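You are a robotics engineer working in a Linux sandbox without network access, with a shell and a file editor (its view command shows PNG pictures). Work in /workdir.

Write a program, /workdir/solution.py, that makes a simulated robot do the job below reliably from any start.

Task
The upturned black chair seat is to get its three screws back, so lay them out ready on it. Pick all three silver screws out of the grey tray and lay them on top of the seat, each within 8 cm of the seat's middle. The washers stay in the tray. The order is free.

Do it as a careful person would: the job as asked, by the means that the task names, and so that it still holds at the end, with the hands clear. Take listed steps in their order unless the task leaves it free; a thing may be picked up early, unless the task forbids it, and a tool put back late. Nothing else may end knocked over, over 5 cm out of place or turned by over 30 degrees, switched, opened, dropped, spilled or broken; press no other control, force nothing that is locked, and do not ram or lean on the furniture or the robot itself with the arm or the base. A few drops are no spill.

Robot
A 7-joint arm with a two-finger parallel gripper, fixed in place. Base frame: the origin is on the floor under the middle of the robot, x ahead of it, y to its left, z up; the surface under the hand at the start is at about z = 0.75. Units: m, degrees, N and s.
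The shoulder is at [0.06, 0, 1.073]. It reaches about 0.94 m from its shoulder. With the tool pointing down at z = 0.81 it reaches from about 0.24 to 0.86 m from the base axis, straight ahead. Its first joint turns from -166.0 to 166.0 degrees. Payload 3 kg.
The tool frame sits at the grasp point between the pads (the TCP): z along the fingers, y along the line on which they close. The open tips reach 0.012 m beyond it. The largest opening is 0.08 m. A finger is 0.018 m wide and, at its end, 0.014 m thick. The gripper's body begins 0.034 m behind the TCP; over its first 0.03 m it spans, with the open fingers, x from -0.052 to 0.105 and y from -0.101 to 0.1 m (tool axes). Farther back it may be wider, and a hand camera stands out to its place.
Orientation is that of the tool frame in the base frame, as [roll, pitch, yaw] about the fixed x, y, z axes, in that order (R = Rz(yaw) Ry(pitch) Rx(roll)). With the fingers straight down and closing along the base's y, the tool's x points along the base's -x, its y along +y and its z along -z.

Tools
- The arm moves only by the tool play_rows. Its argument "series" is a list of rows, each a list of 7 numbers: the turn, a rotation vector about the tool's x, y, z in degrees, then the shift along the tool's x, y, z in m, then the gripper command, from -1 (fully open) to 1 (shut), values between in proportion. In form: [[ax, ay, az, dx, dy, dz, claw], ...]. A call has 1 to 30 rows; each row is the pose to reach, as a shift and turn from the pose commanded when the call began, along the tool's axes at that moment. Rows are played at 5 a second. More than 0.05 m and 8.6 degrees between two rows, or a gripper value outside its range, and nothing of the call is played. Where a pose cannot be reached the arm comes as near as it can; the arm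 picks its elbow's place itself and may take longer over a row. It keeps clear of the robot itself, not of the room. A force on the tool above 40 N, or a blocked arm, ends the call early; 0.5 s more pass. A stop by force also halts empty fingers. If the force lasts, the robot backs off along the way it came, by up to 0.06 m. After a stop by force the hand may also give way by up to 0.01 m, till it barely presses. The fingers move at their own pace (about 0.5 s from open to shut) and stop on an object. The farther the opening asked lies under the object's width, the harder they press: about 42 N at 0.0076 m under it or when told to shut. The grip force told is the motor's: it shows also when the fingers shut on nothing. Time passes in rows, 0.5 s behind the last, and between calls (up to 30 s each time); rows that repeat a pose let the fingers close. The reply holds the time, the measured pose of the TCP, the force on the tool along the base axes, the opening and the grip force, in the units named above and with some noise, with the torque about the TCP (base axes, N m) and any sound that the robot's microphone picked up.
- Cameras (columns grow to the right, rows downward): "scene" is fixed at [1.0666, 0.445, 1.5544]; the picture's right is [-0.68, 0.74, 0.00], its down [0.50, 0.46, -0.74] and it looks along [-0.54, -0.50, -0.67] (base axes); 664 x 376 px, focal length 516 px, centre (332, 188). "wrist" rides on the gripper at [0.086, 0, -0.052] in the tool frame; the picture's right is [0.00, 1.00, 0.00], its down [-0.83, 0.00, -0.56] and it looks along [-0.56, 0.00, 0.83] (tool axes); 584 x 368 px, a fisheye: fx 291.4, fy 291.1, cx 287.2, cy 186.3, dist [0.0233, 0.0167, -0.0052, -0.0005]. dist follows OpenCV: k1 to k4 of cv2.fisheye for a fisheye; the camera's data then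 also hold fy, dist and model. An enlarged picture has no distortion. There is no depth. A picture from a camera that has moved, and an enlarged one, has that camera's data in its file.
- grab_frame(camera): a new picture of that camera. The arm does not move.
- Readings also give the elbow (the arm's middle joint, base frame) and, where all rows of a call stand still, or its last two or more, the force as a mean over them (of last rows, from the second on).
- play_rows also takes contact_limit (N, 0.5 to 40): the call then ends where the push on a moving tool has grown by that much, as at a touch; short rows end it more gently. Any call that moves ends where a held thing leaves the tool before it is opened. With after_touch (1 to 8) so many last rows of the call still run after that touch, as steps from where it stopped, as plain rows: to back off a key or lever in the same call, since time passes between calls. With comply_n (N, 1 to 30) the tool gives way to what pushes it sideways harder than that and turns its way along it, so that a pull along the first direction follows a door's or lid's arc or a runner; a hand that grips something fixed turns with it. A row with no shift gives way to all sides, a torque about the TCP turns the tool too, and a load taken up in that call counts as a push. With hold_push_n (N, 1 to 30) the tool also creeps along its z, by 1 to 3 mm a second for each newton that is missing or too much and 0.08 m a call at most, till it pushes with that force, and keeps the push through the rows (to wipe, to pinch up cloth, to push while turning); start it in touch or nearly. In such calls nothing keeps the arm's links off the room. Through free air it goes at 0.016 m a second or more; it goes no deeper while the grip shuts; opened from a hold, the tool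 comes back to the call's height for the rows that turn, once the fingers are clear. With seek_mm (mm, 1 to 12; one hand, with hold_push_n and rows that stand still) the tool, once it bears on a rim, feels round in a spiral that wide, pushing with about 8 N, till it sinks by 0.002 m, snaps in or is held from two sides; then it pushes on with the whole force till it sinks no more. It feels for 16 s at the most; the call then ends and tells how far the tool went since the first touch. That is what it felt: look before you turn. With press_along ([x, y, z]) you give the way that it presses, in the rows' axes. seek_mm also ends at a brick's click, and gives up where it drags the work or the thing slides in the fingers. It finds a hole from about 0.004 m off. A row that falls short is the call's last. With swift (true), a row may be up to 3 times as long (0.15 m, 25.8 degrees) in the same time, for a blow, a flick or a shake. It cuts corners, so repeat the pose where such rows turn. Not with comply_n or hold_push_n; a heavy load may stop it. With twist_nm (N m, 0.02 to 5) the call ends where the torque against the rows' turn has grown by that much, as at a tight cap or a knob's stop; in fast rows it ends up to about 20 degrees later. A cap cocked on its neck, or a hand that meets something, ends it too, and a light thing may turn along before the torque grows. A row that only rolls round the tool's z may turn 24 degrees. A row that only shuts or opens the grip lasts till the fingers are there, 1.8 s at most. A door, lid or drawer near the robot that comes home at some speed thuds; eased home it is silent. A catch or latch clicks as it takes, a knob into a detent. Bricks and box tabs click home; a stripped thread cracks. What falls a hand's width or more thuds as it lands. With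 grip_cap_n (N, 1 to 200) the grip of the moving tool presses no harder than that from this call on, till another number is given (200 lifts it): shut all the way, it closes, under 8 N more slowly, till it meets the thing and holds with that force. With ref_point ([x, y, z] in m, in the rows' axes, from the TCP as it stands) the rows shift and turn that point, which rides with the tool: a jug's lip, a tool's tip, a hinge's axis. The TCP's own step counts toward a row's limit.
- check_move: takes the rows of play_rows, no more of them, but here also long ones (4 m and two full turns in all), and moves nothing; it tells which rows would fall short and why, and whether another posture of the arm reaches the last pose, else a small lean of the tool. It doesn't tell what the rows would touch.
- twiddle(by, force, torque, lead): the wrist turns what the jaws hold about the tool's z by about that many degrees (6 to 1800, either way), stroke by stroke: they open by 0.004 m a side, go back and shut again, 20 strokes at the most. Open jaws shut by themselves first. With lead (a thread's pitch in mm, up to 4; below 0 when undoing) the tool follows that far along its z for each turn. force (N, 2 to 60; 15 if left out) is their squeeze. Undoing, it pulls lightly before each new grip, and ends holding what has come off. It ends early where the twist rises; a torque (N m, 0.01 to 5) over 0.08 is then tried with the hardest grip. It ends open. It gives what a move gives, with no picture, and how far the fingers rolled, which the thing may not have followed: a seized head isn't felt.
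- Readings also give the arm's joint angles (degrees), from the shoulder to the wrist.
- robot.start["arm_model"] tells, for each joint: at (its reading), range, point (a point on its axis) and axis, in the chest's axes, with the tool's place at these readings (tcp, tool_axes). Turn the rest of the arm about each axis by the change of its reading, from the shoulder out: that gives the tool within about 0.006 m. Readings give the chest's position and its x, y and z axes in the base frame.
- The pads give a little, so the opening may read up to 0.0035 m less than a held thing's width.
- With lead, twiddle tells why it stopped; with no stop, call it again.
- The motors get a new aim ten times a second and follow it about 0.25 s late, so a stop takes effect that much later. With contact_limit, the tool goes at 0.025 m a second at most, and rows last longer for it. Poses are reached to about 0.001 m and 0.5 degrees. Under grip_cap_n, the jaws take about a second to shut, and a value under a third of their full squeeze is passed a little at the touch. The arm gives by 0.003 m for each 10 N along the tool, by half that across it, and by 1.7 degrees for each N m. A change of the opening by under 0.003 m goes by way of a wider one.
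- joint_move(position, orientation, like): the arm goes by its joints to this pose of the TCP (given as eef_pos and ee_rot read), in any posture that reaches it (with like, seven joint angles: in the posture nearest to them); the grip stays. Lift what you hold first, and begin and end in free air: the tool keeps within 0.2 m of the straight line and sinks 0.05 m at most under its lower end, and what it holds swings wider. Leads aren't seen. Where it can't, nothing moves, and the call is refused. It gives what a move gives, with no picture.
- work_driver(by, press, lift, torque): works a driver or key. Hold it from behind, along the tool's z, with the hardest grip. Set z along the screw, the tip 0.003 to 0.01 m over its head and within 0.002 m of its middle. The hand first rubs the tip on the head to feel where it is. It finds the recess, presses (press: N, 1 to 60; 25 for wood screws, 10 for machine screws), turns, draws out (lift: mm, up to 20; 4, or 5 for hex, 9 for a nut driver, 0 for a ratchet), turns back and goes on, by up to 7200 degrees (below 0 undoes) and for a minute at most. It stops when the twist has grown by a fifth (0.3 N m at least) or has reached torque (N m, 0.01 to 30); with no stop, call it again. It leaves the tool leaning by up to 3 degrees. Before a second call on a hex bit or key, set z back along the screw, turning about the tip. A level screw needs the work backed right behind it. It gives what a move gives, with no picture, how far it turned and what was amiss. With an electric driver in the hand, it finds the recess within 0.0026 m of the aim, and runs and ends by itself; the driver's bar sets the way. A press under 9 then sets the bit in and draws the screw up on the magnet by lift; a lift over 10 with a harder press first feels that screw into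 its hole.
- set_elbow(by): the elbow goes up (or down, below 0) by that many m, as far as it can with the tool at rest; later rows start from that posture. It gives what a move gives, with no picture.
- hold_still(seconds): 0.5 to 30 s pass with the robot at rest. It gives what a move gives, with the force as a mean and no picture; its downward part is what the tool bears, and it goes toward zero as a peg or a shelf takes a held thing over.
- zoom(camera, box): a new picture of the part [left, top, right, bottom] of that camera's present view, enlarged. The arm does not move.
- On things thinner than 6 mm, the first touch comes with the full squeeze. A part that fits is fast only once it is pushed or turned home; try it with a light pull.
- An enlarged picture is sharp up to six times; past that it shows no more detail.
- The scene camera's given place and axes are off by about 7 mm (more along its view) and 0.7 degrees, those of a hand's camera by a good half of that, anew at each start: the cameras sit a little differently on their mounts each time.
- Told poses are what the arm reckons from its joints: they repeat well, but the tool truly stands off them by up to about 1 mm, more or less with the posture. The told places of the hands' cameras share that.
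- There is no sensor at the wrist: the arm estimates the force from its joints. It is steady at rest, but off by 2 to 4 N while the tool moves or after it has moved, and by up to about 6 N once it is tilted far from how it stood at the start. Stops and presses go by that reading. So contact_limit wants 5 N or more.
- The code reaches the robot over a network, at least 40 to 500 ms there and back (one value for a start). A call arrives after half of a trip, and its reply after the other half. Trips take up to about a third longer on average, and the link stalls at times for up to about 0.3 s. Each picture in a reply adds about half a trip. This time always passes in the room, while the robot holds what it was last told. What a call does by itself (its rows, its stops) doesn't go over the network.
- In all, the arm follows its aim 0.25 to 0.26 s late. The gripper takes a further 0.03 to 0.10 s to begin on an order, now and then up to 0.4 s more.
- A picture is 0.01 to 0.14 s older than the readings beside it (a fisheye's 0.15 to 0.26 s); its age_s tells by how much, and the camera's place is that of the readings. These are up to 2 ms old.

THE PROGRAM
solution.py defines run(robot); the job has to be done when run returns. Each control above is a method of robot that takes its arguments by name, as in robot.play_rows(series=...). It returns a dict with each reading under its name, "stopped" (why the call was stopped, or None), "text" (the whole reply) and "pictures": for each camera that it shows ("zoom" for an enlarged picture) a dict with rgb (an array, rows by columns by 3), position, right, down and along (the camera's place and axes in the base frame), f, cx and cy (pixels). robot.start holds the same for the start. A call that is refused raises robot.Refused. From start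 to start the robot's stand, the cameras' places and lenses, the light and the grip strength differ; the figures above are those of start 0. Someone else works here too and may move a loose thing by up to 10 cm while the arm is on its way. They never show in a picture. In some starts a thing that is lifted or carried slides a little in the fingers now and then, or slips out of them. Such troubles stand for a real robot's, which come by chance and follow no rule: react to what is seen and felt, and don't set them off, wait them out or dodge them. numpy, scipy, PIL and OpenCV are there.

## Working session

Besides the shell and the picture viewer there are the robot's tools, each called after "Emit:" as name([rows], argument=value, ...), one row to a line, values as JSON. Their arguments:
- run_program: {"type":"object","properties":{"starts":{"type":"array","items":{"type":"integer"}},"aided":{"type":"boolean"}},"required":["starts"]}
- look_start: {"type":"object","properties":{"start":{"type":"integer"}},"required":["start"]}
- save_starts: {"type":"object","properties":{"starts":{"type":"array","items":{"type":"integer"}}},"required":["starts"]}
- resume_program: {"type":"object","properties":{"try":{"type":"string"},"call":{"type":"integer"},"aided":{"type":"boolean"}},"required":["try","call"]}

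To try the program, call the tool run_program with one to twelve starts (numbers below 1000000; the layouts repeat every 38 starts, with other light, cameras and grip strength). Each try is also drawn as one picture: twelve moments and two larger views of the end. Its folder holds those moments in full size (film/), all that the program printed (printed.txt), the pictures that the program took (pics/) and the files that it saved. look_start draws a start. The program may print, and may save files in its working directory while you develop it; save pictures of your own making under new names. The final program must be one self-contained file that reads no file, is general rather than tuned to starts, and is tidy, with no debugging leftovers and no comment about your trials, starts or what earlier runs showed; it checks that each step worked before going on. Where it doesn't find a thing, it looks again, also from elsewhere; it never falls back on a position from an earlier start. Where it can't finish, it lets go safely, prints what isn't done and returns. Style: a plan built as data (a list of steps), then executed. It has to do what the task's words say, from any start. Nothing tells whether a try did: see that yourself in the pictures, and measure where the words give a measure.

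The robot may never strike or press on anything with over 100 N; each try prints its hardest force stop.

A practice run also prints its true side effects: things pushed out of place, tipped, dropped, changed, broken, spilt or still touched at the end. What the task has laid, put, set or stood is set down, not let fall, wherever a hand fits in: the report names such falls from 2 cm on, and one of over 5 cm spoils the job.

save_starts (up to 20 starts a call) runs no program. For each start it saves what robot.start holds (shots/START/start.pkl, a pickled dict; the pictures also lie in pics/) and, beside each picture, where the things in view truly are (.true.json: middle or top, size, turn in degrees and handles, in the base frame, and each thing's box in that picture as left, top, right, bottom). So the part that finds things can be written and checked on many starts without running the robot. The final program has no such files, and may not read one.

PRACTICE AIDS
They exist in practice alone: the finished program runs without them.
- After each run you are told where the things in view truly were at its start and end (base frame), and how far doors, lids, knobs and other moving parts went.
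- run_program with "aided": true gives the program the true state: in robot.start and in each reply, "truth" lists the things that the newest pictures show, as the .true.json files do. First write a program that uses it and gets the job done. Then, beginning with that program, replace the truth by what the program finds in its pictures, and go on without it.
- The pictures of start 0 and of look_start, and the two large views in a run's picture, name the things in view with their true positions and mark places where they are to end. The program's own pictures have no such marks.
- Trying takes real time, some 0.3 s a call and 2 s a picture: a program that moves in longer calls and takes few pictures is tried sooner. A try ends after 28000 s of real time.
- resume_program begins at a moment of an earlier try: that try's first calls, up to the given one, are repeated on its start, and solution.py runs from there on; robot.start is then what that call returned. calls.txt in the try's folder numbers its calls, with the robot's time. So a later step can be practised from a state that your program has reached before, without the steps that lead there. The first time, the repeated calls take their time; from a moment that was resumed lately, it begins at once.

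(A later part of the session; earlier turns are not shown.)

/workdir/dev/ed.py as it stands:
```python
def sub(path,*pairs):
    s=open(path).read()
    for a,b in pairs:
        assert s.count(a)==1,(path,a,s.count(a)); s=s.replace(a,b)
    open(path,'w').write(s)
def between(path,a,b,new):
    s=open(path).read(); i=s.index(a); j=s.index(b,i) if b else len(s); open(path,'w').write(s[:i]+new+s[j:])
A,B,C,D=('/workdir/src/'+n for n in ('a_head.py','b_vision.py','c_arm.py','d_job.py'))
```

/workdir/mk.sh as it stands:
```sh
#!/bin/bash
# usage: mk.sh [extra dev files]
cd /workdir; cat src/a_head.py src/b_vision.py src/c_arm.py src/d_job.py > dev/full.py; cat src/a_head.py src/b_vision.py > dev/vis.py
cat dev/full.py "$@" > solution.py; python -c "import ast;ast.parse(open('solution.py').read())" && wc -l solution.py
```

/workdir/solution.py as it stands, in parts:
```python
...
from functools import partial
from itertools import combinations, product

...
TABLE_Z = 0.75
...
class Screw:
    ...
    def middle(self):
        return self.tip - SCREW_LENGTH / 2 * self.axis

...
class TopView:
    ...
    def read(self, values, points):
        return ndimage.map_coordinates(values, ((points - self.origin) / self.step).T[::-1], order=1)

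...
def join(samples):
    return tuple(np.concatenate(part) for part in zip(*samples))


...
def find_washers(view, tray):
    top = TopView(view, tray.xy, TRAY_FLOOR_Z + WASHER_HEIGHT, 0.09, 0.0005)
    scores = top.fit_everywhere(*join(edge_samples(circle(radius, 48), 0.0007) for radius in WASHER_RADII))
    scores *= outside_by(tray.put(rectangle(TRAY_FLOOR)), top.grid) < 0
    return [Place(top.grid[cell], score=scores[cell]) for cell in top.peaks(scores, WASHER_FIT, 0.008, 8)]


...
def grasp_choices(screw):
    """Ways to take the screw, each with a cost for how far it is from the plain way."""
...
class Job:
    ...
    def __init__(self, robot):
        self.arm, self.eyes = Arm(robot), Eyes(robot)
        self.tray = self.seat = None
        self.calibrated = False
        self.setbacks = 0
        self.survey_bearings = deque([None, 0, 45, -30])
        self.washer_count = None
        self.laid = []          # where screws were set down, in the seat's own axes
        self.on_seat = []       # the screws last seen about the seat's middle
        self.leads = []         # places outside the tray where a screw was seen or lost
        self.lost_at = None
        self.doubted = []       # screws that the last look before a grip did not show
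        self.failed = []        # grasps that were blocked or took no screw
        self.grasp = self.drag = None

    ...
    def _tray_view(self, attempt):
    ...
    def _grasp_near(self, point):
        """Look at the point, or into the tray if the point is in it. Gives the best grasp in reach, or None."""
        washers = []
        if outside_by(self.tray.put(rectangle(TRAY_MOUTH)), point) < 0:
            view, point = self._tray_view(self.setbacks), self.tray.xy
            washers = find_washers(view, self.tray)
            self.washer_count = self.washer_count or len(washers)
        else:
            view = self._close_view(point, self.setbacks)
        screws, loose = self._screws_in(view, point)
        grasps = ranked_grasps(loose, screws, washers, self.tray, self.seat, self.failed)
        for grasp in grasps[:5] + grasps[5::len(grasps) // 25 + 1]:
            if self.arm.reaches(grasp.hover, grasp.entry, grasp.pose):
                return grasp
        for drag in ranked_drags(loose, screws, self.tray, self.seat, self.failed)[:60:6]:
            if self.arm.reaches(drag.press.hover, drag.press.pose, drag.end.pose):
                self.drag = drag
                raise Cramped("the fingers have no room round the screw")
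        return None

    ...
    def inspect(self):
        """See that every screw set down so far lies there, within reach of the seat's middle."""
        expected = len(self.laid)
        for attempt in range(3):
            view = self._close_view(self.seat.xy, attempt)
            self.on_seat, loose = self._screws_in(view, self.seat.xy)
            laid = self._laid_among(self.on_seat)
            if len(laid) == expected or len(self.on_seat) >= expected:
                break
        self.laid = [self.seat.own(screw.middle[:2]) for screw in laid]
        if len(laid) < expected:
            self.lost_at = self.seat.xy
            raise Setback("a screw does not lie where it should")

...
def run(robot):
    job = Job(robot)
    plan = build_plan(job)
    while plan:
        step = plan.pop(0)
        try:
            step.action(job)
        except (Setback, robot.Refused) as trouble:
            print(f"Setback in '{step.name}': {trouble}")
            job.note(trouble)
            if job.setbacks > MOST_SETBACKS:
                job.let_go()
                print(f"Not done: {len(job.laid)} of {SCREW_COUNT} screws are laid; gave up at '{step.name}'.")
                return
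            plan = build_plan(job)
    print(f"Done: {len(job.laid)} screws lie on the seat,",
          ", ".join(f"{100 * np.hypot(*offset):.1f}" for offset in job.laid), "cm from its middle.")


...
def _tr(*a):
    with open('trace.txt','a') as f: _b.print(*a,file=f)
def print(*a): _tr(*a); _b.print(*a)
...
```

Emit:
run_program(starts=[141,142,143,144,145,146], aided=true)

```text
start 141: the program ran to its end; ended at 246 s after 133 calls; force stops 0; side effects: none; picture: runs/021_start141/film.png
truly, at the start (base frame, m): screw middle [0.475, 0.305, 0.775], turned -90.0 degrees; chair seat centre top [0.843, -0.033, 0.83], turned -90.0 degrees; screw middle [0.495, 0.305, 0.775], turned -90.0 degrees; screw middle [0.515, 0.295, 0.775], turned -90.0 degrees; washer middle [0.458, 0.296, 0.763], turned -30.0 degrees; screw tray middle [0.5, 0.3, 0.77], turned -90.0 degrees; washer middle [0.526, 0.303, 0.763], turned -70.0 degrees; washer middle [0.543, 0.289, 0.763], turned -50.0 degrees; cross-head screwdriver middle [0.666, 0.35, 0.764], turned -95.0 degrees
truly, at the end (base frame, m): screw middle [0.818, -0.056, 0.834], turned -94.0 degrees; chair seat centre top [0.843, -0.033, 0.83], turned -90.0 degrees; screw middle [0.821, -0.02, 0.834], turned -89.0 degrees; screw middle [0.821, 0.013, 0.834], turned -93.0 degrees; chair seat middle [0.828, -0.018, 0.79], turned -90.0 degrees; flat screwdriver middle [0.818, -0.292, 0.764], turned 6.0 degrees
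truly, parts that move: tension knob turns from 0 (shut) to 2160 (open) degrees: 720 at the start, 720 to 720 on the way, 720 at the end; rocking housing turns from 0 (shut) to 12 (open) degrees: -0 at the start, -0 to -0 on the way, -0 at the end
Setback in 'carry the screw to the seat': the screw slipped out of the fingers
Setback in 'carry the screw to the seat': the screw slipped out of the fingers
Done: 3 screws lie on the seat, 4.0, 0.4, 3.0 cm from its middle.

start 142: the program ran to its end; ended at 283 s after 132 calls; force stops 0; side effects: none; picture: runs/021_start142/film.png
truly, at the start (base frame, m): screw middle [0.475, 0.355, 0.775], turned -90.0 degrees; chair seat centre top [0.843, 0.017, 0.83], turned -90.0 degrees; screw middle [0.495, 0.355, 0.775], turned -90.0 degrees; screw middle [0.515, 0.345, 0.775], turned -90.0 degrees; washer middle [0.458, 0.346, 0.763], turned -30.0 degrees; screw tray middle [0.5, 0.35, 0.77], turned -90.0 degrees; washer middle [0.526, 0.353, 0.763], turned -70.0 degrees; washer middle [0.543, 0.339, 0.763], turned -50.0 degrees
truly, at the end (base frame, m): screw middle [0.822, -0.008, 0.834], turned -91.0 degrees; chair seat centre top [0.843, 0.017, 0.83], turned -90.0 degrees; screw middle [0.823, 0.03, 0.834], turned -93.0 degrees; screw middle [0.822, 0.065, 0.834], turned -84.0 degrees; chair seat middle [0.828, 0.032, 0.79], turned -90.0 degrees; flat screwdriver middle [0.818, -0.242, 0.764], turned 6.0 degrees
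truly, parts that move: rocking housing turns from 0 (shut) to 12 (open) degrees: -0 at the start, -0 to -0 on the way, -0 at the end; tension knob turns from 0 (shut) to 2160 (open) degrees: 720 at the start, 720 to 720 on the way, 720 at the end
Setback in 'lift the screw': the screw slipped out of the fingers
Setback in 'lift the screw': the screw slipped out of the fingers
Done: 3 screws lie on the seat, 4.1, 0.6, 3.3 cm from its middle.

start 143: the program ran to its end; ended at 235 s after 135 calls; force stops 0; side effects: none; picture: runs/021_start143/film.png
truly, at the start (base frame, m): screw middle [0.475, 0.305, 0.775], turned -90.0 degrees; chair seat centre top [0.843, -0.033, 0.83], turned -90.0 degrees; screw middle [0.495, 0.305, 0.775], turned -90.0 degrees; screw middle [0.515, 0.295, 0.775], turned -90.0 degrees; washer middle [0.458, 0.296, 0.763], turned -30.0 degrees; screw tray middle [0.5, 0.3, 0.77], turned -90.0 degrees; washer middle [0.526, 0.303, 0.763], turned -70.0 degrees; washer middle [0.543, 0.289, 0.763], turned -50.0 degrees; cross-head screwdriver middle [0.666, 0.35, 0.764], turned -95.0 degrees
truly, at the end (base frame, m): screw middle [0.823, -0.058, 0.834], turned -71.0 degrees; chair seat centre top [0.843, -0.033, 0.83], turned -90.0 degrees; screw middle [0.822, -0.02, 0.834], turned -87.0 degrees; screw middle [0.821, 0.016, 0.834], turned -83.0 degrees; chair seat middle [0.828, -0.018, 0.79], turned -90.0 degrees; flat screwdriver middle [0.818, -0.292, 0.764], turned 6.0 degrees
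truly, parts that move: rocking housing turns from 0 (shut) to 12 (open) degrees: -0 at the start, -0 to -0 on the way, -0 at the end; tension knob turns from 0 (shut) to 2160 (open) degrees: 720 at the start, 720 to 720 on the way, 720 at the end
Setback in 'carry the screw to the seat': the screw slipped out of the fingers
Setback in 'carry the screw to the seat': the screw slipped out of the fingers
Done: 3 screws lie on the seat, 4.0, 0.4, 3.5 cm from its middle.

start 144: the program ran to its end; ended at 239 s after 132 calls; force stops 0; side effects: none; picture: runs/021_start144/film.png
truly, at the start (base frame, m): screw middle [0.475, 0.305, 0.775], turned -90.0 degrees; chair seat centre top [0.843, -0.033, 0.83], turned -90.0 degrees; screw middle [0.495, 0.305, 0.775], turned -90.0 degrees; screw middle [0.515, 0.295, 0.775], turned -90.0 degrees; screw tray middle [0.5, 0.3, 0.77], turned -90.0 degrees; washer middle [0.543, 0.289, 0.763], turned -50.0 degrees; washer middle [0.526, 0.303, 0.763], turned -70.0 degrees; washer middle [0.458, 0.296, 0.763], turned -30.0 degrees; cross-head screwdriver middle [0.666, 0.35, 0.764], turned -95.0 degrees
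truly, at the end (base frame, m): screw middle [0.819, 0.016, 0.834], turned -93.0 degrees; chair seat centre top [0.843, -0.033, 0.83], turned -90.0 degrees; screw middle [0.818, -0.057, 0.834], turned -31.0 degrees; screw middle [0.82, -0.02, 0.834], turned -96.0 degrees; chair seat middle [0.828, -0.018, 0.79], turned -90.0 degrees; flat screwdriver middle [0.818, -0.292, 0.764], turned 6.0 degrees; washer middle [0.817, 0.267, 0.751], turned -90.0 degrees
truly, parts that move: tension knob turns from 0 (shut) to 2160 (open) degrees: 720 at the start, 720 to 720 on the way, 720 at the end; rocking housing turns from 0 (shut) to 12 (open) degrees: -0 at the start, -0 to -0 on the way, -0 at the end
Setback in 'carry the screw to the seat': the screw slipped out of the fingers
Setback in 'carry the screw to the seat': the screw slipped out of the fingers
Done: 3 screws lie on the seat, 4.3, 0.7, 3.2 cm from its middle.

start 145: the program ran to its end; ended at 233 s after 134 calls; force stops 0; side effects: none; picture: runs/021_start145/film.png
truly, at the start (base frame, m): screw middle [0.475, 0.305, 0.775], turned -90.0 degrees; chair seat centre top [0.843, -0.033, 0.83], turned -90.0 degrees; screw middle [0.495, 0.305, 0.775], turned -90.0 degrees; screw middle [0.515, 0.295, 0.775], turned -90.0 degrees; washer middle [0.543, 0.289, 0.763], turned -50.0 degrees; screw tray middle [0.5, 0.3, 0.77], turned -90.0 degrees; washer middle [0.458, 0.296, 0.763], turned -30.0 degrees; washer middle [0.526, 0.303, 0.763], turned -70.0 degrees
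truly, at the end (base frame, m): screw middle [0.822, 0.014, 0.834], turned -91.0 degrees; chair seat centre top [0.843, -0.033, 0.83], turned -90.0 degrees; screw middle [0.824, -0.054, 0.834], turned -84.0 degrees; screw middle [0.823, -0.018, 0.834], turned -90.0 degrees; chair seat middle [0.828, -0.018, 0.79], turned -90.0 degrees; flat screwdriver middle [0.818, -0.292, 0.764], turned 6.0 degrees; washer middle [0.817, 0.267, 0.751], turned -90.0 degrees
truly, parts that move: rocking housing turns from 0 (shut) to 12 (open) degrees: -0 at the start, -0 to -0 on the way, -0 at the end; tension knob turns from 0 (shut) to 2160 (open) degrees: 720 at the start, 720 to 720 on the way, 720 at the end
Setback in 'carry the screw to the seat': the screw slipped out of the fingers
Setback in 'carry the screw to the seat': the screw slipped out of the fingers
Done: 3 screws lie on the seat, 3.9, 0.7, 3.1 cm from its middle.

start 146: the program ran to its end; ended at 269 s after 132 calls; force stops 0; side effects: none; picture: runs/021_start146/film.png
truly, at the start (base frame, m): screw middle [0.475, 0.305, 0.775], turned -90.0 degrees; chair seat centre top [0.843, -0.033, 0.83], turned -90.0 degrees; screw middle [0.495, 0.305, 0.775], turned -90.0 degrees; screw middle [0.515, 0.295, 0.775], turned -90.0 degrees; washer middle [0.458, 0.296, 0.763], turned -30.0 degrees; screw tray middle [0.5, 0.3, 0.77], turned -90.0 degrees; washer middle [0.526, 0.303, 0.763], turned -70.0 degrees; washer middle [0.543, 0.289, 0.763], turned -50.0 degrees; cross-head screwdriver middle [0.666, 0.35, 0.764], turned -95.0 degrees
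truly, at the end (base frame, m): screw middle [0.823, -0.053, 0.834], turned -87.0 degrees; chair seat centre top [0.843, -0.033, 0.83], turned -90.0 degrees; screw middle [0.822, 0.017, 0.834], turned 86.0 degrees; screw middle [0.818, -0.019, 0.834], turned -90.0 degrees; chair seat middle [0.828, -0.018, 0.79], turned -90.0 degrees; flat screwdriver middle [0.818, -0.292, 0.764], turned 6.0 degrees; washer middle [0.817, 0.267, 0.751], turned -90.0 degrees
truly, parts that move: rocking housing turns from 0 (shut) to 12 (open) degrees: -0 at the start, -0 to -0 on the way, -0 at the end; tension knob turns from 0 (shut) to 2160 (open) degrees: 720 at the start, 720 to 720 on the way, 720 at the end
Setback in 'carry the screw to the seat': the screw slipped out of the fingers
Setback in 'lift the screw': the screw slipped out of the fingers
Done: 3 screws lie on the seat, 3.7, 1.0, 3.3 cm from its middle.
```

```bash
cd /workdir && ./mk.sh && awk 'length>120{print FILENAME": "FNR": "length}' src/*.py; python - <<'E'
import ast,re
s=open('/workdir/solution.py').read(); t=ast.parse(s)
names=set()
for n in ast.walk(t):
    if isinstance(n,(ast.FunctionDef,ast.ClassDef)): names.add(n.name)
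for n in t.body:
    if isinstance(n,ast.Assign): names|={x.id for x in n.targets if isinstance(x,ast.Name)}
    if isinstance(n,(ast.Import,ast.ImportFrom)): names|={a.asname or a.name for a in n.names}
print('unused:',[n for n in names if len(re.findall(r'\b'+n+r'\b',s))<2])
print(re.findall(r'.*(?:open\(|truth|pickle|start \d|trial|debug).*',s))
E
sed -n '/^# -* grasps/,/^def free_spots/p' solution.py
```

```text
1214 solution.py
src/c_arm.py: 355: 122
unused: []
['    def travel_open(self, goal):', '                self.arm.travel_open(Pose(at_height(turned([0.45, 0], way), OVERVIEW_Z), way, 10))', '            self.arm.travel_open(Pose(at_height(self.tray.xy + [ahead, 0], SEAT_Z + 0.11), yaw + turn, pitch))', '            self.arm.travel_open(Pose(at_height(between - turned([back, 0], way), OVERVIEW_Z), way, 10))', '        self.arm.travel_open(pose)', '        self.arm.travel_open(self.arm.pose.at(max(self.arm.pose.position[2], SEAT_Z + 0.2)))']
# ---------------------------------------------------------------- grasps

class Grasp(namedtuple("Grasp", "pose opening screw size cost")):
    """The hand at a screw, with its opening before it shuts and the size of the part that it takes."""

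    @property
    def entry(self):
        """From here the fingers go in along their own line."""
        return self.pose.drawn_back(RUN_IN)

    @property
    def hover(self):
        return self.entry.at(max(self.entry.position[2] + 0.01, SEAT_Z + 0.015))

    def in_hand(self, point):
        return (point - self.pose.position) @ self.pose.axes

    def is_like(self, other):
        return (plan_distance(self.pose.position, other.pose.position) < 0.006
                and abs((self.pose.yaw - other.pose.yaw + 90) % 180 - 90) < 20)


class Drag(namedtuple("Drag", "press shift cost")):
    """The shut fingertips rest on a screw's head as in press, and draw it along by shift."""

    @property
    def end(self):
        return self.press._replace(pose=self.press.pose.shifted(self.shift))


def bearing(point):
    return np.degrees(np.arctan2(point[1], point[0]))


def hand_points(grasp):
    """Points of the fingers, with the gap between them, and of the hand's body: at the grasp and its entry."""
    levels = np.array([TIP_REACH, *FINGER_PROFILE[0]])
    spans = grasp.opening / 2 + np.interp(levels, *FINGER_PROFILE)
    fingers = [(x, y, z) for z, span in zip(levels, spans)
               for x, y in product((-FINGER_HALF_WIDTH, FINGER_HALF_WIDTH), np.linspace(-span, span, 9))]
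    axes = grasp.pose.axes
    return [grasp.pose.position + np.vstack([part, np.subtract(part, [0, 0, RUN_IN])]) @ axes.T
            for part in (fingers, BODY_POINTS)]


def room_from_screws(grasp, screws):
    """The least gap between the screws and the fingers, with the space between them."""
    room = np.inf
    for screw in screws:
        x, y, z = grasp.in_hand(screw.spine).T
        span = grasp.opening / 2 + np.interp(z, *FINGER_PROFILE)
        gaps = np.max([abs(x) - FINGER_HALF_WIDTH, abs(y) - span, z - TIP_REACH], axis=0)
        room = min(room, gaps[0] - HEAD_RADIUS, gaps.min() - SHANK_RADIUS)
    return room


def room_from_furniture(points, ground, tray, seat):
    """The least gap between the points and what rises above the ground."""
    walls = np.maximum(outside_by(tray.put(rectangle(TRAY_RIM)), points),
                       -outside_by(tray.put(rectangle(TRAY_FLOOR)), points))
    cushion = outside_by(seat.put(hull(SEAT_OUTLINE)), points) - np.interp(points[:, 2], *SEAT_BULGE)
    return min((np.maximum(aside, points[:, 2] - top).min()
                for aside, top in ((walls, TRAY_RIM_Z), (cushion, SEAT_Z)) if top > ground), default=np.inf)


def room_for_hand(grasp, screws, tray, seat):
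    """The least gap between the hand and anything but the screw it is after."""
    fingers, body = hand_points(grasp)
    return min(room_from_screws(grasp, [screw for screw in screws if screw is not grasp.screw]),
               room_from_furniture(fingers, grasp.screw.ground, tray, seat),
               room_from_furniture(body, 0.0, tray, seat), body[:, 2].min() - TABLE_Z)


def hand_yaws(screw):
    """The yaws that the wrist can take over the screw, each with how far it is askew to a lying one."""
    least, most = bearing(screw.xy) + np.array(WRIST_RANGE)
    for twist in range(0, 360, 10):
        yaw = (screw.yaw * screw.lying + twist - least) % 360 + least
        if yaw < most:
            yield yaw, abs((twist + 90) % 180 - 90) * screw.lying


def wrist_cost(yaw, screw):
    return abs(yaw - bearing(screw.xy) / 2) / 90


def risk(grasp, room, failed):
    """The cost of little room, of a poor sighting and of like tries that came to nothing."""
    return 1200 * max(0.005 - room, 0) - 5 * grasp.screw.score + 6 * sum(grasp.is_like(other) for other in failed)


def holds(screw, askew):
    """Where the fingers can take the screw: point, size, the width it shows them at first, and cost."""
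    if askew > 45:
        return [(screw.middle, SCREW_LENGTH, SCREW_LENGTH, (135 - askew) / 10)]
    head = (screw.head, 2 * HEAD_RADIUS, 2 * HEAD_RADIUS + askew * 0.0001, askew / 10)
    shank = (screw.tip - 0.006 * screw.axis, 2 * SHANK_RADIUS, 2 * SHANK_RADIUS + askew * 0.0003, 6 + askew / 10)
    return [head, shank] if screw.lying else [head]


def grasp_choices(screw):
    """Ways to take the screw, each with a cost for how far it is from the plain way."""
    tip_gap = 0.0007 + WASHER_HEIGHT * (screw.ground == TRAY_FLOOR_Z)
    for (yaw, askew), pitch in product(hand_yaws(screw), (0, -15, -28, 20, 35)):
        axes = Pose(None, yaw, pitch).axes
        for (point, size, width, hold_cost), spare, along in product(
                holds(screw, askew), (0.013, 0.007), (0, -0.0025, 0.0025, -0.005, 0.005)):
            inside, depth = along, 0.002
            if screw.lying:
                lowest = FINGER_HALF_WIDTH * abs(axes[2, 0]) - TIP_REACH * axes[2, 2]
                inside -= 0.00012 * pitch
                depth = (point[2] - screw.ground - lowest - tip_gap - inside * axes[2, 0]) / axes[2, 2]
            if depth > TIP_REACH - 0.001 or abs(inside) > FINGER_HALF_WIDTH - 0.002:
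                continue
            cost = (hold_cost + abs(pitch) / 6 + abs(along) * 500 + (0.013 - spare) * 200
                    + max(depth - 0.008, 0) * 800 + wrist_cost(yaw, screw))
            yield Grasp(Pose(point - axes @ [inside, 0, depth], yaw, pitch), width + spare, screw, size, cost)


def ranked_grasps(wanted, screws, washers, tray, seat, failed):
    """The grasps on any wanted screw that have room, best first."""
    ranked = []
    for grasp in (grasp for screw in wanted for grasp in grasp_choices(screw)):
        room = room_for_hand(grasp, screws, tray, seat)
        if room > LEAST_ROOM:
            fingers = hand_points(grasp)[0]
            low = fingers[fingers[:, 2] < TRAY_FLOOR_Z + 0.004]
            brushed = sum((plan_distance(low, washer.xy) < WASHER_RADII[0] + 0.001).any() for washer in washers)
            ranked.append(grasp._replace(cost=grasp.cost + 2 * brushed + risk(grasp, room, failed)))
    return sorted(ranked, key=lambda grasp: grasp.cost)


def openness(screw, others, tray, seat):
    """The mean gap from a screw's two ends to what is nearest to each."""
    return np.mean([min(0.035, room_from_furniture(end[None], screw.ground, tray, seat),
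                        *(plan_distance(end, other.spine).min() for other in others))
                    for end in (screw.head, screw.tip)])


def presses(screw):
    """Ways to rest the shut fingertips on the head."""
    for (yaw, _), x, y in product(hand_yaws(screw), *np.linspace(-PAD_REACH, PAD_REACH, 11).T):
        over = Pose(screw.top, yaw, 0.0)
        yield Grasp(over.shifted(-over.axes @ [x, y, TIP_REACH + 0.001]), 0.0, screw, 0.0, wrist_cost(yaw, screw))


def drags_on(screw, screws, tray, seat, failed):
    """A standing screw tips over. A lying one rolls half as far as the fingers go across it, and must stay under them."""
    others = [other for other in screws if other is not screw]
    shifts = at_height(np.vstack([circle(length, 12) for length in (0.003, 0.006, 0.01, 0.016, 0.024)]), 0)
    lags = screw.lying * (shifts - np.outer(shifts @ screw.axis, screw.axis)) / 2
    gains = np.array([openness(replace(screw, xy=screw.xy + move[:2]), others, tray, seat) for move in shifts - lags])
    gains -= openness(screw, others, tray, seat)
    for press in presses(screw):
        room = room_for_hand(press, screws, tray, seat)
        useful = (gains > 0) & (abs(press.in_hand(screw.top - lags)[:, :2]) < PAD_REACH + 1e-4).all(axis=1)
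        if room > LEAST_ROOM and useful.any():
            best = np.argmax(gains * useful)
            drag = Drag(press, shifts[best], press.cost + risk(press, room, failed) - 2500 * gains[best])
            if room_for_hand(drag.end, [], tray, seat) > LEAST_ROOM:
                yield drag


def ranked_drags(wanted, screws, tray, seat, failed):
    """The ways to draw a wanted screw into the open, best first."""
    drags = (drag for screw in wanted for drag in drags_on(screw, screws, tray, seat, failed))
    return sorted(drags, key=lambda drag: drag.cost)


def free_spots(seat, screws):
```

```bash
cd /workdir/dev && python - <<'E'
from ed import *
sub(C,('''    """A standing screw tips over. A lying one rolls half as far as the fingers go across it, and must stay under them."""
''','''    """The best drag from each press that has room.

    A standing screw tips over. A lying one rolls half as far as the fingers go
    across it, and has to stay under them all the way.
    """
'''),
('''    for grasp in (grasp for screw in wanted for grasp in grasp_choices(screw)):''','''    for grasp in chain.from_iterable(map(grasp_choices, wanted)):'''))
sub(A,('from itertools import combinations, product','from itertools import chain, combinations, product'))
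sub(D,('''        self.washer_count = None
''','''        self.washer_count = 0
        self.washers_kept = True
'''),
('''        for attempt in range(3):
            if len(find_washers(self._tray_view(attempt), self.tray)) >= self.washer_count:
                return
        print("Not done: fewer washers are to be seen in the tray than at first.")
''','''        """Count the washers in the tray, from up to three sides."""
        self.washers_kept = any(len(find_washers(self._tray_view(attempt), self.tray)) >= self.washer_count
                                for attempt in range(3))
'''),
('''    print(f"Done: {len(job.laid)} screws lie on the seat,",
          ", ".join(f"{100 * np.hypot(*offset):.1f}" for offset in job.laid), "cm from its middle.")
''','''    distances = ", ".join(f"{100 * np.hypot(*offset):.1f}" for offset in job.laid)
    print(f"{len(job.laid)} screws lie on the seat, {distances} cm from its middle.")
    if not job.washers_kept:
        print("Not done: fewer washers are to be seen in the tray than at first.")
'''),
('''        """Look at the point, or into the tray if the point is in it. Gives the best grasp in reach, or None."""''',
'''        """Look at the point, or into the tray if the point is in it. Gives the best grasp in reach, or None.

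        Raises Cramped where a screw first has to be drawn into the open.
        """'''))
E
cd ..; ./mk.sh; awk 'length>120{print FILENAME": "FNR": "length}' solution.py; sed -n '1,112p' solution.py; sed -n '/    def find_screw(self)/,/    # Laying/p;/    # Ending/,$p' solution.py
```

```text
1223 solution.py
"""Take the three screws out of the tray and lay them on the middle of the chair seat.

Things are found by matching their outlines to the edges in top-down views made
from the camera pictures. The job is a list of steps; each step checks its own
result, and after a setback the list is built anew from what is still to do.
"""
from collections import deque, namedtuple
from contextlib import suppress
from dataclasses import dataclass, replace
from functools import partial
from itertools import chain, combinations, product

import cv2
import numpy as np
from scipy import ndimage, optimize
from scipy.spatial.transform import Rotation

# The things (m). Outlines are given about each thing's own middle.
TABLE_Z = 0.75
SEAT_Z = TABLE_Z + 0.08
SEAT_OUTLINE = np.array([
    (-0.235, 0.12), (-0.225, 0.175), (-0.195, 0.215), (-0.15, 0.232), (0.0, 0.225),
    (0.19, 0.2), (0.23, 0.18), (0.248, 0.14), (0.247, 0.0), (0.226, -0.16),
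    (0.208, -0.207), (0.165, -0.227), (0.0, -0.234), (-0.17, -0.23), (-0.22, -0.205),
    (-0.24, -0.16), (-0.248, -0.02)])
SEAT_TAPES = np.array([(-0.187, 0.182), (-0.064, 0.181), (0.061, 0.174),
                       (-0.205, -0.194), (-0.077, -0.199), (0.045, -0.199)])
TAPE_RADIUS = 0.012
SEAT_BULGE = ((TABLE_Z + 0.017, TABLE_Z + 0.04), (-0.004, 0.012))
TRAY_FLOOR_Z = TABLE_Z + 0.012
TRAY_RIM_Z = TABLE_Z + 0.04
TRAY_RIM = np.array([0.088, 0.061])
TRAY_MOUTH = np.array([0.071, 0.044])
TRAY_FLOOR = np.array([0.068, 0.041])
SCREW_COUNT = 3
SCREW_LENGTH = 0.026
HEAD_RADIUS = 0.0055
SHANK_RADIUS = 0.003
TIP_TO_HEAD = 0.023
SHANK_PROFILE = ((0.0, 0.0027), (0.0216, 0.0027))
HEAD_PROFILE = ((0.0216, 0.0047), (0.0225, 0.0055), (0.0234, 0.0053), (0.0248, 0.0042), (0.0257, 0.0025))
WASHER_RADII = (0.009, 0.0032)
WASHER_HEIGHT = 0.0016

# The hand (m), in the tool frame.
FULL_OPENING = 0.08
WRIST_RANGE = (-108, 200)
TIP_REACH = 0.012
FINGER_HALF_WIDTH = 0.009
PAD_REACH = np.array([0.008, 0.013])
FINGER_PROFILE = ((-0.02, -0.005), (0.026, 0.014))
BODY_PROFILE = ((-0.052, -0.1), (-0.052, -0.07), (-0.052, -0.043), (-0.033, -0.034), (0.0, -0.034),
                (0.033, -0.034), (0.055, -0.043), (0.08, -0.043), (0.105, -0.043), (0.105, -0.07))
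BODY_POINTS = np.array([(x, y, z) for x, z in BODY_PROFILE for y in np.linspace(-0.101, 0.101, 9)])

# How the job is done.
GRIP_FORCE = 20.0
TOUCH_FORCE = 6.0
TRAVEL_Z = SEAT_Z + 0.06
CARRY_Z = SEAT_Z + 0.045
OVERVIEW_Z = TABLE_Z + 0.4
LOOK_TURNS = (0, 40, -35, 75)
LOOK_HALF_WIDTH = 0.09
FARTHEST_LOOK = 0.84
RUN_IN = 0.035
LEAST_ROOM = 0.0005
RELEASE_GAP = 0.004
LAY_LEAN = 20.0
SLOTS = ((-0.006, -0.04), (-0.006, -0.004), (-0.006, 0.032))
SPOT_HALF_SIZE = np.array([0.036, 0.03])
SPOT_RADIUS = 0.05
GOAL_RADIUS = 0.058
MOST_SETBACKS = 18

# Patches of table that the wrist camera is checked on (mm).
PATCH_HALF = 15
PATCH_REACH = 30

# The least outline fits and picture contrasts that count as a find.
SEAT_FIT = 0.33
TRAY_FIT = 0.5
WASHER_FIT = 0.65
SCREW_FIT = {"standing": 0.55, "lying": 0.38}
CROSS_CONTRAST = 0.06
SHANK_BRIGHTNESS = 0.2
SHANK_WARMTH = 0.018
THREAD_CONTRAST = 0.004


class Setback(Exception):
    """A step did not have its result."""


class OutOfReach(Setback):
    """The arm cannot take the pose."""


class Cramped(Setback):
    """The fingers have no room round a screw, but it can be drawn into the open."""


class Slipped(Setback):
    """The screw has left the fingers."""


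# ---------------------------------------------------------------- geometry

def at_height(points, z):
    """The same places on the floor plan, at height z."""
    flat = np.asarray(points, float)[..., :2]
    return np.concatenate([flat, np.full(flat.shape[:-1] + (1,), z)], axis=-1)

    def find_screw(self):
        """Choose the next screw: where one was seen or lost, in the tray, or round about."""
        for point in [*self.leads, self.tray.xy, *self._search_points()]:
            with suppress(OutOfReach):
                self.grasp = self._grasp_near(point)
                if self.grasp:
                    return
        raise Setback("no screw to be seen that the fingers can get at")

    # Picking

    def draw_out(self):
        """Draw a cramped screw along under the fingertips; the next look shows what came of it."""
        arm, drag, self.drag = self.arm, self.drag, None
        self.failed.append(drag.press)
        arm.travel(drag.press.hover)
        arm.set_opening(0.0)
        highest_z = drag.press.pose.position[2] + 0.003
        touched = arm.feel_down([drag.press.pose.raised(-0.007)], highest_z)
        if not touched or arm.pose.position[2] > highest_z:
            raise Setback("the screw was not felt at its height")
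        pressing = arm.pose.raised(-0.0005)
        arm.follow([pressing, pressing.shifted(drag.shift)], stride=0.003, contact_limit=2 * TOUCH_FORCE)
        arm.rise()

    def approach(self):
        """Hover over the screw and see that it is still there, unless two looks have agreed on it."""
        screw = self.grasp.screw
        self.arm.opening = self.grasp.opening
        self.arm.travel(self.grasp.hover)
        self.arm.set_opening(self.grasp.opening)
        if any(plan_distance(screw.middle, other.middle) < 0.003 for other in self.doubted):
            return
        if not still_there(self.eyes.wrist_enlarged(0.5, 0.3), screw):
            self.doubted.append(screw)
            raise Setback("the screw is not where it was seen")

    def grip(self):
        arm, grasp = self.arm, self.grasp
        least_z = grasp.pose.position[2] + 0.002
        touched = arm.feel_down([grasp.entry, grasp.pose], least_z)
        if arm.pose.position[2] > least_z:
            self._abandon("the fingers met something on their way in")
        if touched:
            arm.move(arm.pose.raised(0.0007))
        arm.shut()
        if not SHANK_RADIUS < arm.width < grasp.size + 0.004:
            arm.set_opening(grasp.opening)
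            self._abandon("the fingers did not close on one screw")
        arm.holding = True
        self.leads = [lead for lead in self.leads if plan_distance(lead, grasp.screw.xy) > 0.008]
        self.on_seat = [other for other in self.on_seat if plan_distance(other.xy, grasp.screw.xy) > 0.008]

    def _abandon(self, reason):
        self.failed.append(self.grasp)
        self.lift()
        raise Setback(reason)

    def lift(self):
        """Back out the way the fingers came in. The arm tells if the screw is lost on the way."""
        if self.arm.pose.position[2] < self.grasp.entry.position[2]:
            self.arm.move(self.grasp.entry.raised(0.002), stride=0.008)
        self.arm.rise()

    # Laying
    # Ending

    def check_washers(self):
        """Count the washers in the tray, from up to three sides."""
        self.washers_kept = any(len(find_washers(self._tray_view(attempt), self.tray)) >= self.washer_count
                                for attempt in range(3))

    def withdraw(self):
        self.arm.travel_open(self.arm.pose.at(max(self.arm.pose.position[2], SEAT_Z + 0.2)))

    def note(self, trouble):
        self.setbacks += 1
        if isinstance(trouble, Slipped):
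            self.lost_at = self.arm.pose.position[:2]
            self.leads.insert(0, self.lost_at)

    def let_go(self):
        """Set down what is held, right below the hand, and draw back."""
        with suppress(Setback, self.arm.robot.Refused):
            if self.arm.holding:
                self.arm.feel_down([self.arm.pose.at(TABLE_Z)], np.inf)
                self.arm.set_opening(self.grasp.opening)
        with suppress(Setback, self.arm.robot.Refused):
            self.withdraw()


Step = namedtuple("Step", "name action")

SURVEY = Step("find the tray and the seat", Job.survey)
CALIBRATE = Step("check the wrist camera", Job.calibrate)
OVERVIEW = Step("measure the seat and the tray", Job.overview)
DRAW_OUT = Step("draw a screw into the open", Job.draw_out)
PICK = [Step("find a screw", Job.find_screw),
        Step("approach the screw", Job.approach),
        Step("grip the screw", Job.grip),
        Step("lift the screw", Job.lift)]
PLACE = [Step("carry the screw to the seat", Job.carry),
         Step("lay the screw down", Job.lay)]
INSPECT = [OVERVIEW, Step("inspect the screws on the seat", Job.inspect)]
FINISH = [Step("check the washers", Job.check_washers), *INSPECT, Step("withdraw", Job.withdraw)]


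def build_plan(job):
    """The steps that are still to do."""
    to_lay = SCREW_COUNT - len(job.laid)
    if job.arm.holding:
        plan, to_lay = PLACE + INSPECT, to_lay - 1
    elif job.drag:
        plan = [DRAW_OUT]
    else:
        plan = [SURVEY] * (not (job.tray and job.seat)) + [CALIBRATE] * (not job.calibrated) + [OVERVIEW]
    return plan + (PICK + PLACE + INSPECT) * to_lay + FINISH


def run(robot):
    job = Job(robot)
    plan = build_plan(job)
    while plan:
        step = plan.pop(0)
        try:
            step.action(job)
        except (Setback, robot.Refused) as trouble:
            print(f"Setback in '{step.name}': {trouble}")
            job.note(trouble)
            if job.setbacks > MOST_SETBACKS:
                job.let_go()
                print(f"Not done: {len(job.laid)} of {SCREW_COUNT} screws are laid; gave up at '{step.name}'.")
                return
            plan = build_plan(job)
    distances = ", ".join(f"{100 * np.hypot(*offset):.1f}" for offset in job.laid)
    print(f"{len(job.laid)} screws lie on the seat, {distances} cm from its middle.")
    if not job.washers_kept:
        print("Not done: fewer washers are to be seen in the tray than at first.")
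```

```bash
cd /workdir/dev && python - <<'E'
from ed import *
sub(A,
('SEAT_BULGE = ((TABLE_Z + 0.017, TABLE_Z + 0.04), (-0.004, 0.012))','SEAT_BULGE = ((TABLE_Z + 0.017, TABLE_Z + 0.04), (-0.004, 0.012))  # heights, and the side\'s overhang at each'),
('TRAY_RIM = np.array([0.088, 0.061])','TRAY_RIM = np.array([0.088, 0.061])  # half sizes'),
('SHANK_PROFILE = ((0.0, 0.0027), (0.0216, 0.0027))','SHANK_PROFILE = ((0.0, 0.0027), (0.0216, 0.0027))  # distance from the tip, radius'),
('WRIST_RANGE = (-108, 200)','WRIST_RANGE = (-108, 200)  # degrees of yaw from the arm\'s bearing'),
('PAD_REACH = np.array([0.008, 0.013])','PAD_REACH = np.array([0.008, 0.013])  # the usable half size of the shut fingers\' end'),
('FINGER_PROFILE = ((-0.02, -0.005), (0.026, 0.014))','FINGER_PROFILE = ((-0.02, -0.005), (0.026, 0.014))  # z, and a finger\'s thickness at each'),
('SLOTS = ((-0.006, -0.04), (-0.006, -0.004), (-0.006, 0.032))','SLOTS = ((-0.006, -0.04), (-0.006, -0.004), (-0.006, 0.032))  # from the seat\'s middle'))
E
cd ..; ./mk.sh; awk 'length>120{print FILENAME": "FNR": "length}' solution.py; grep -c "_Spy\|_tr(" solution.py; cp solution.py dev/final_v1.py
```

```text
1223 solution.py
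0
```

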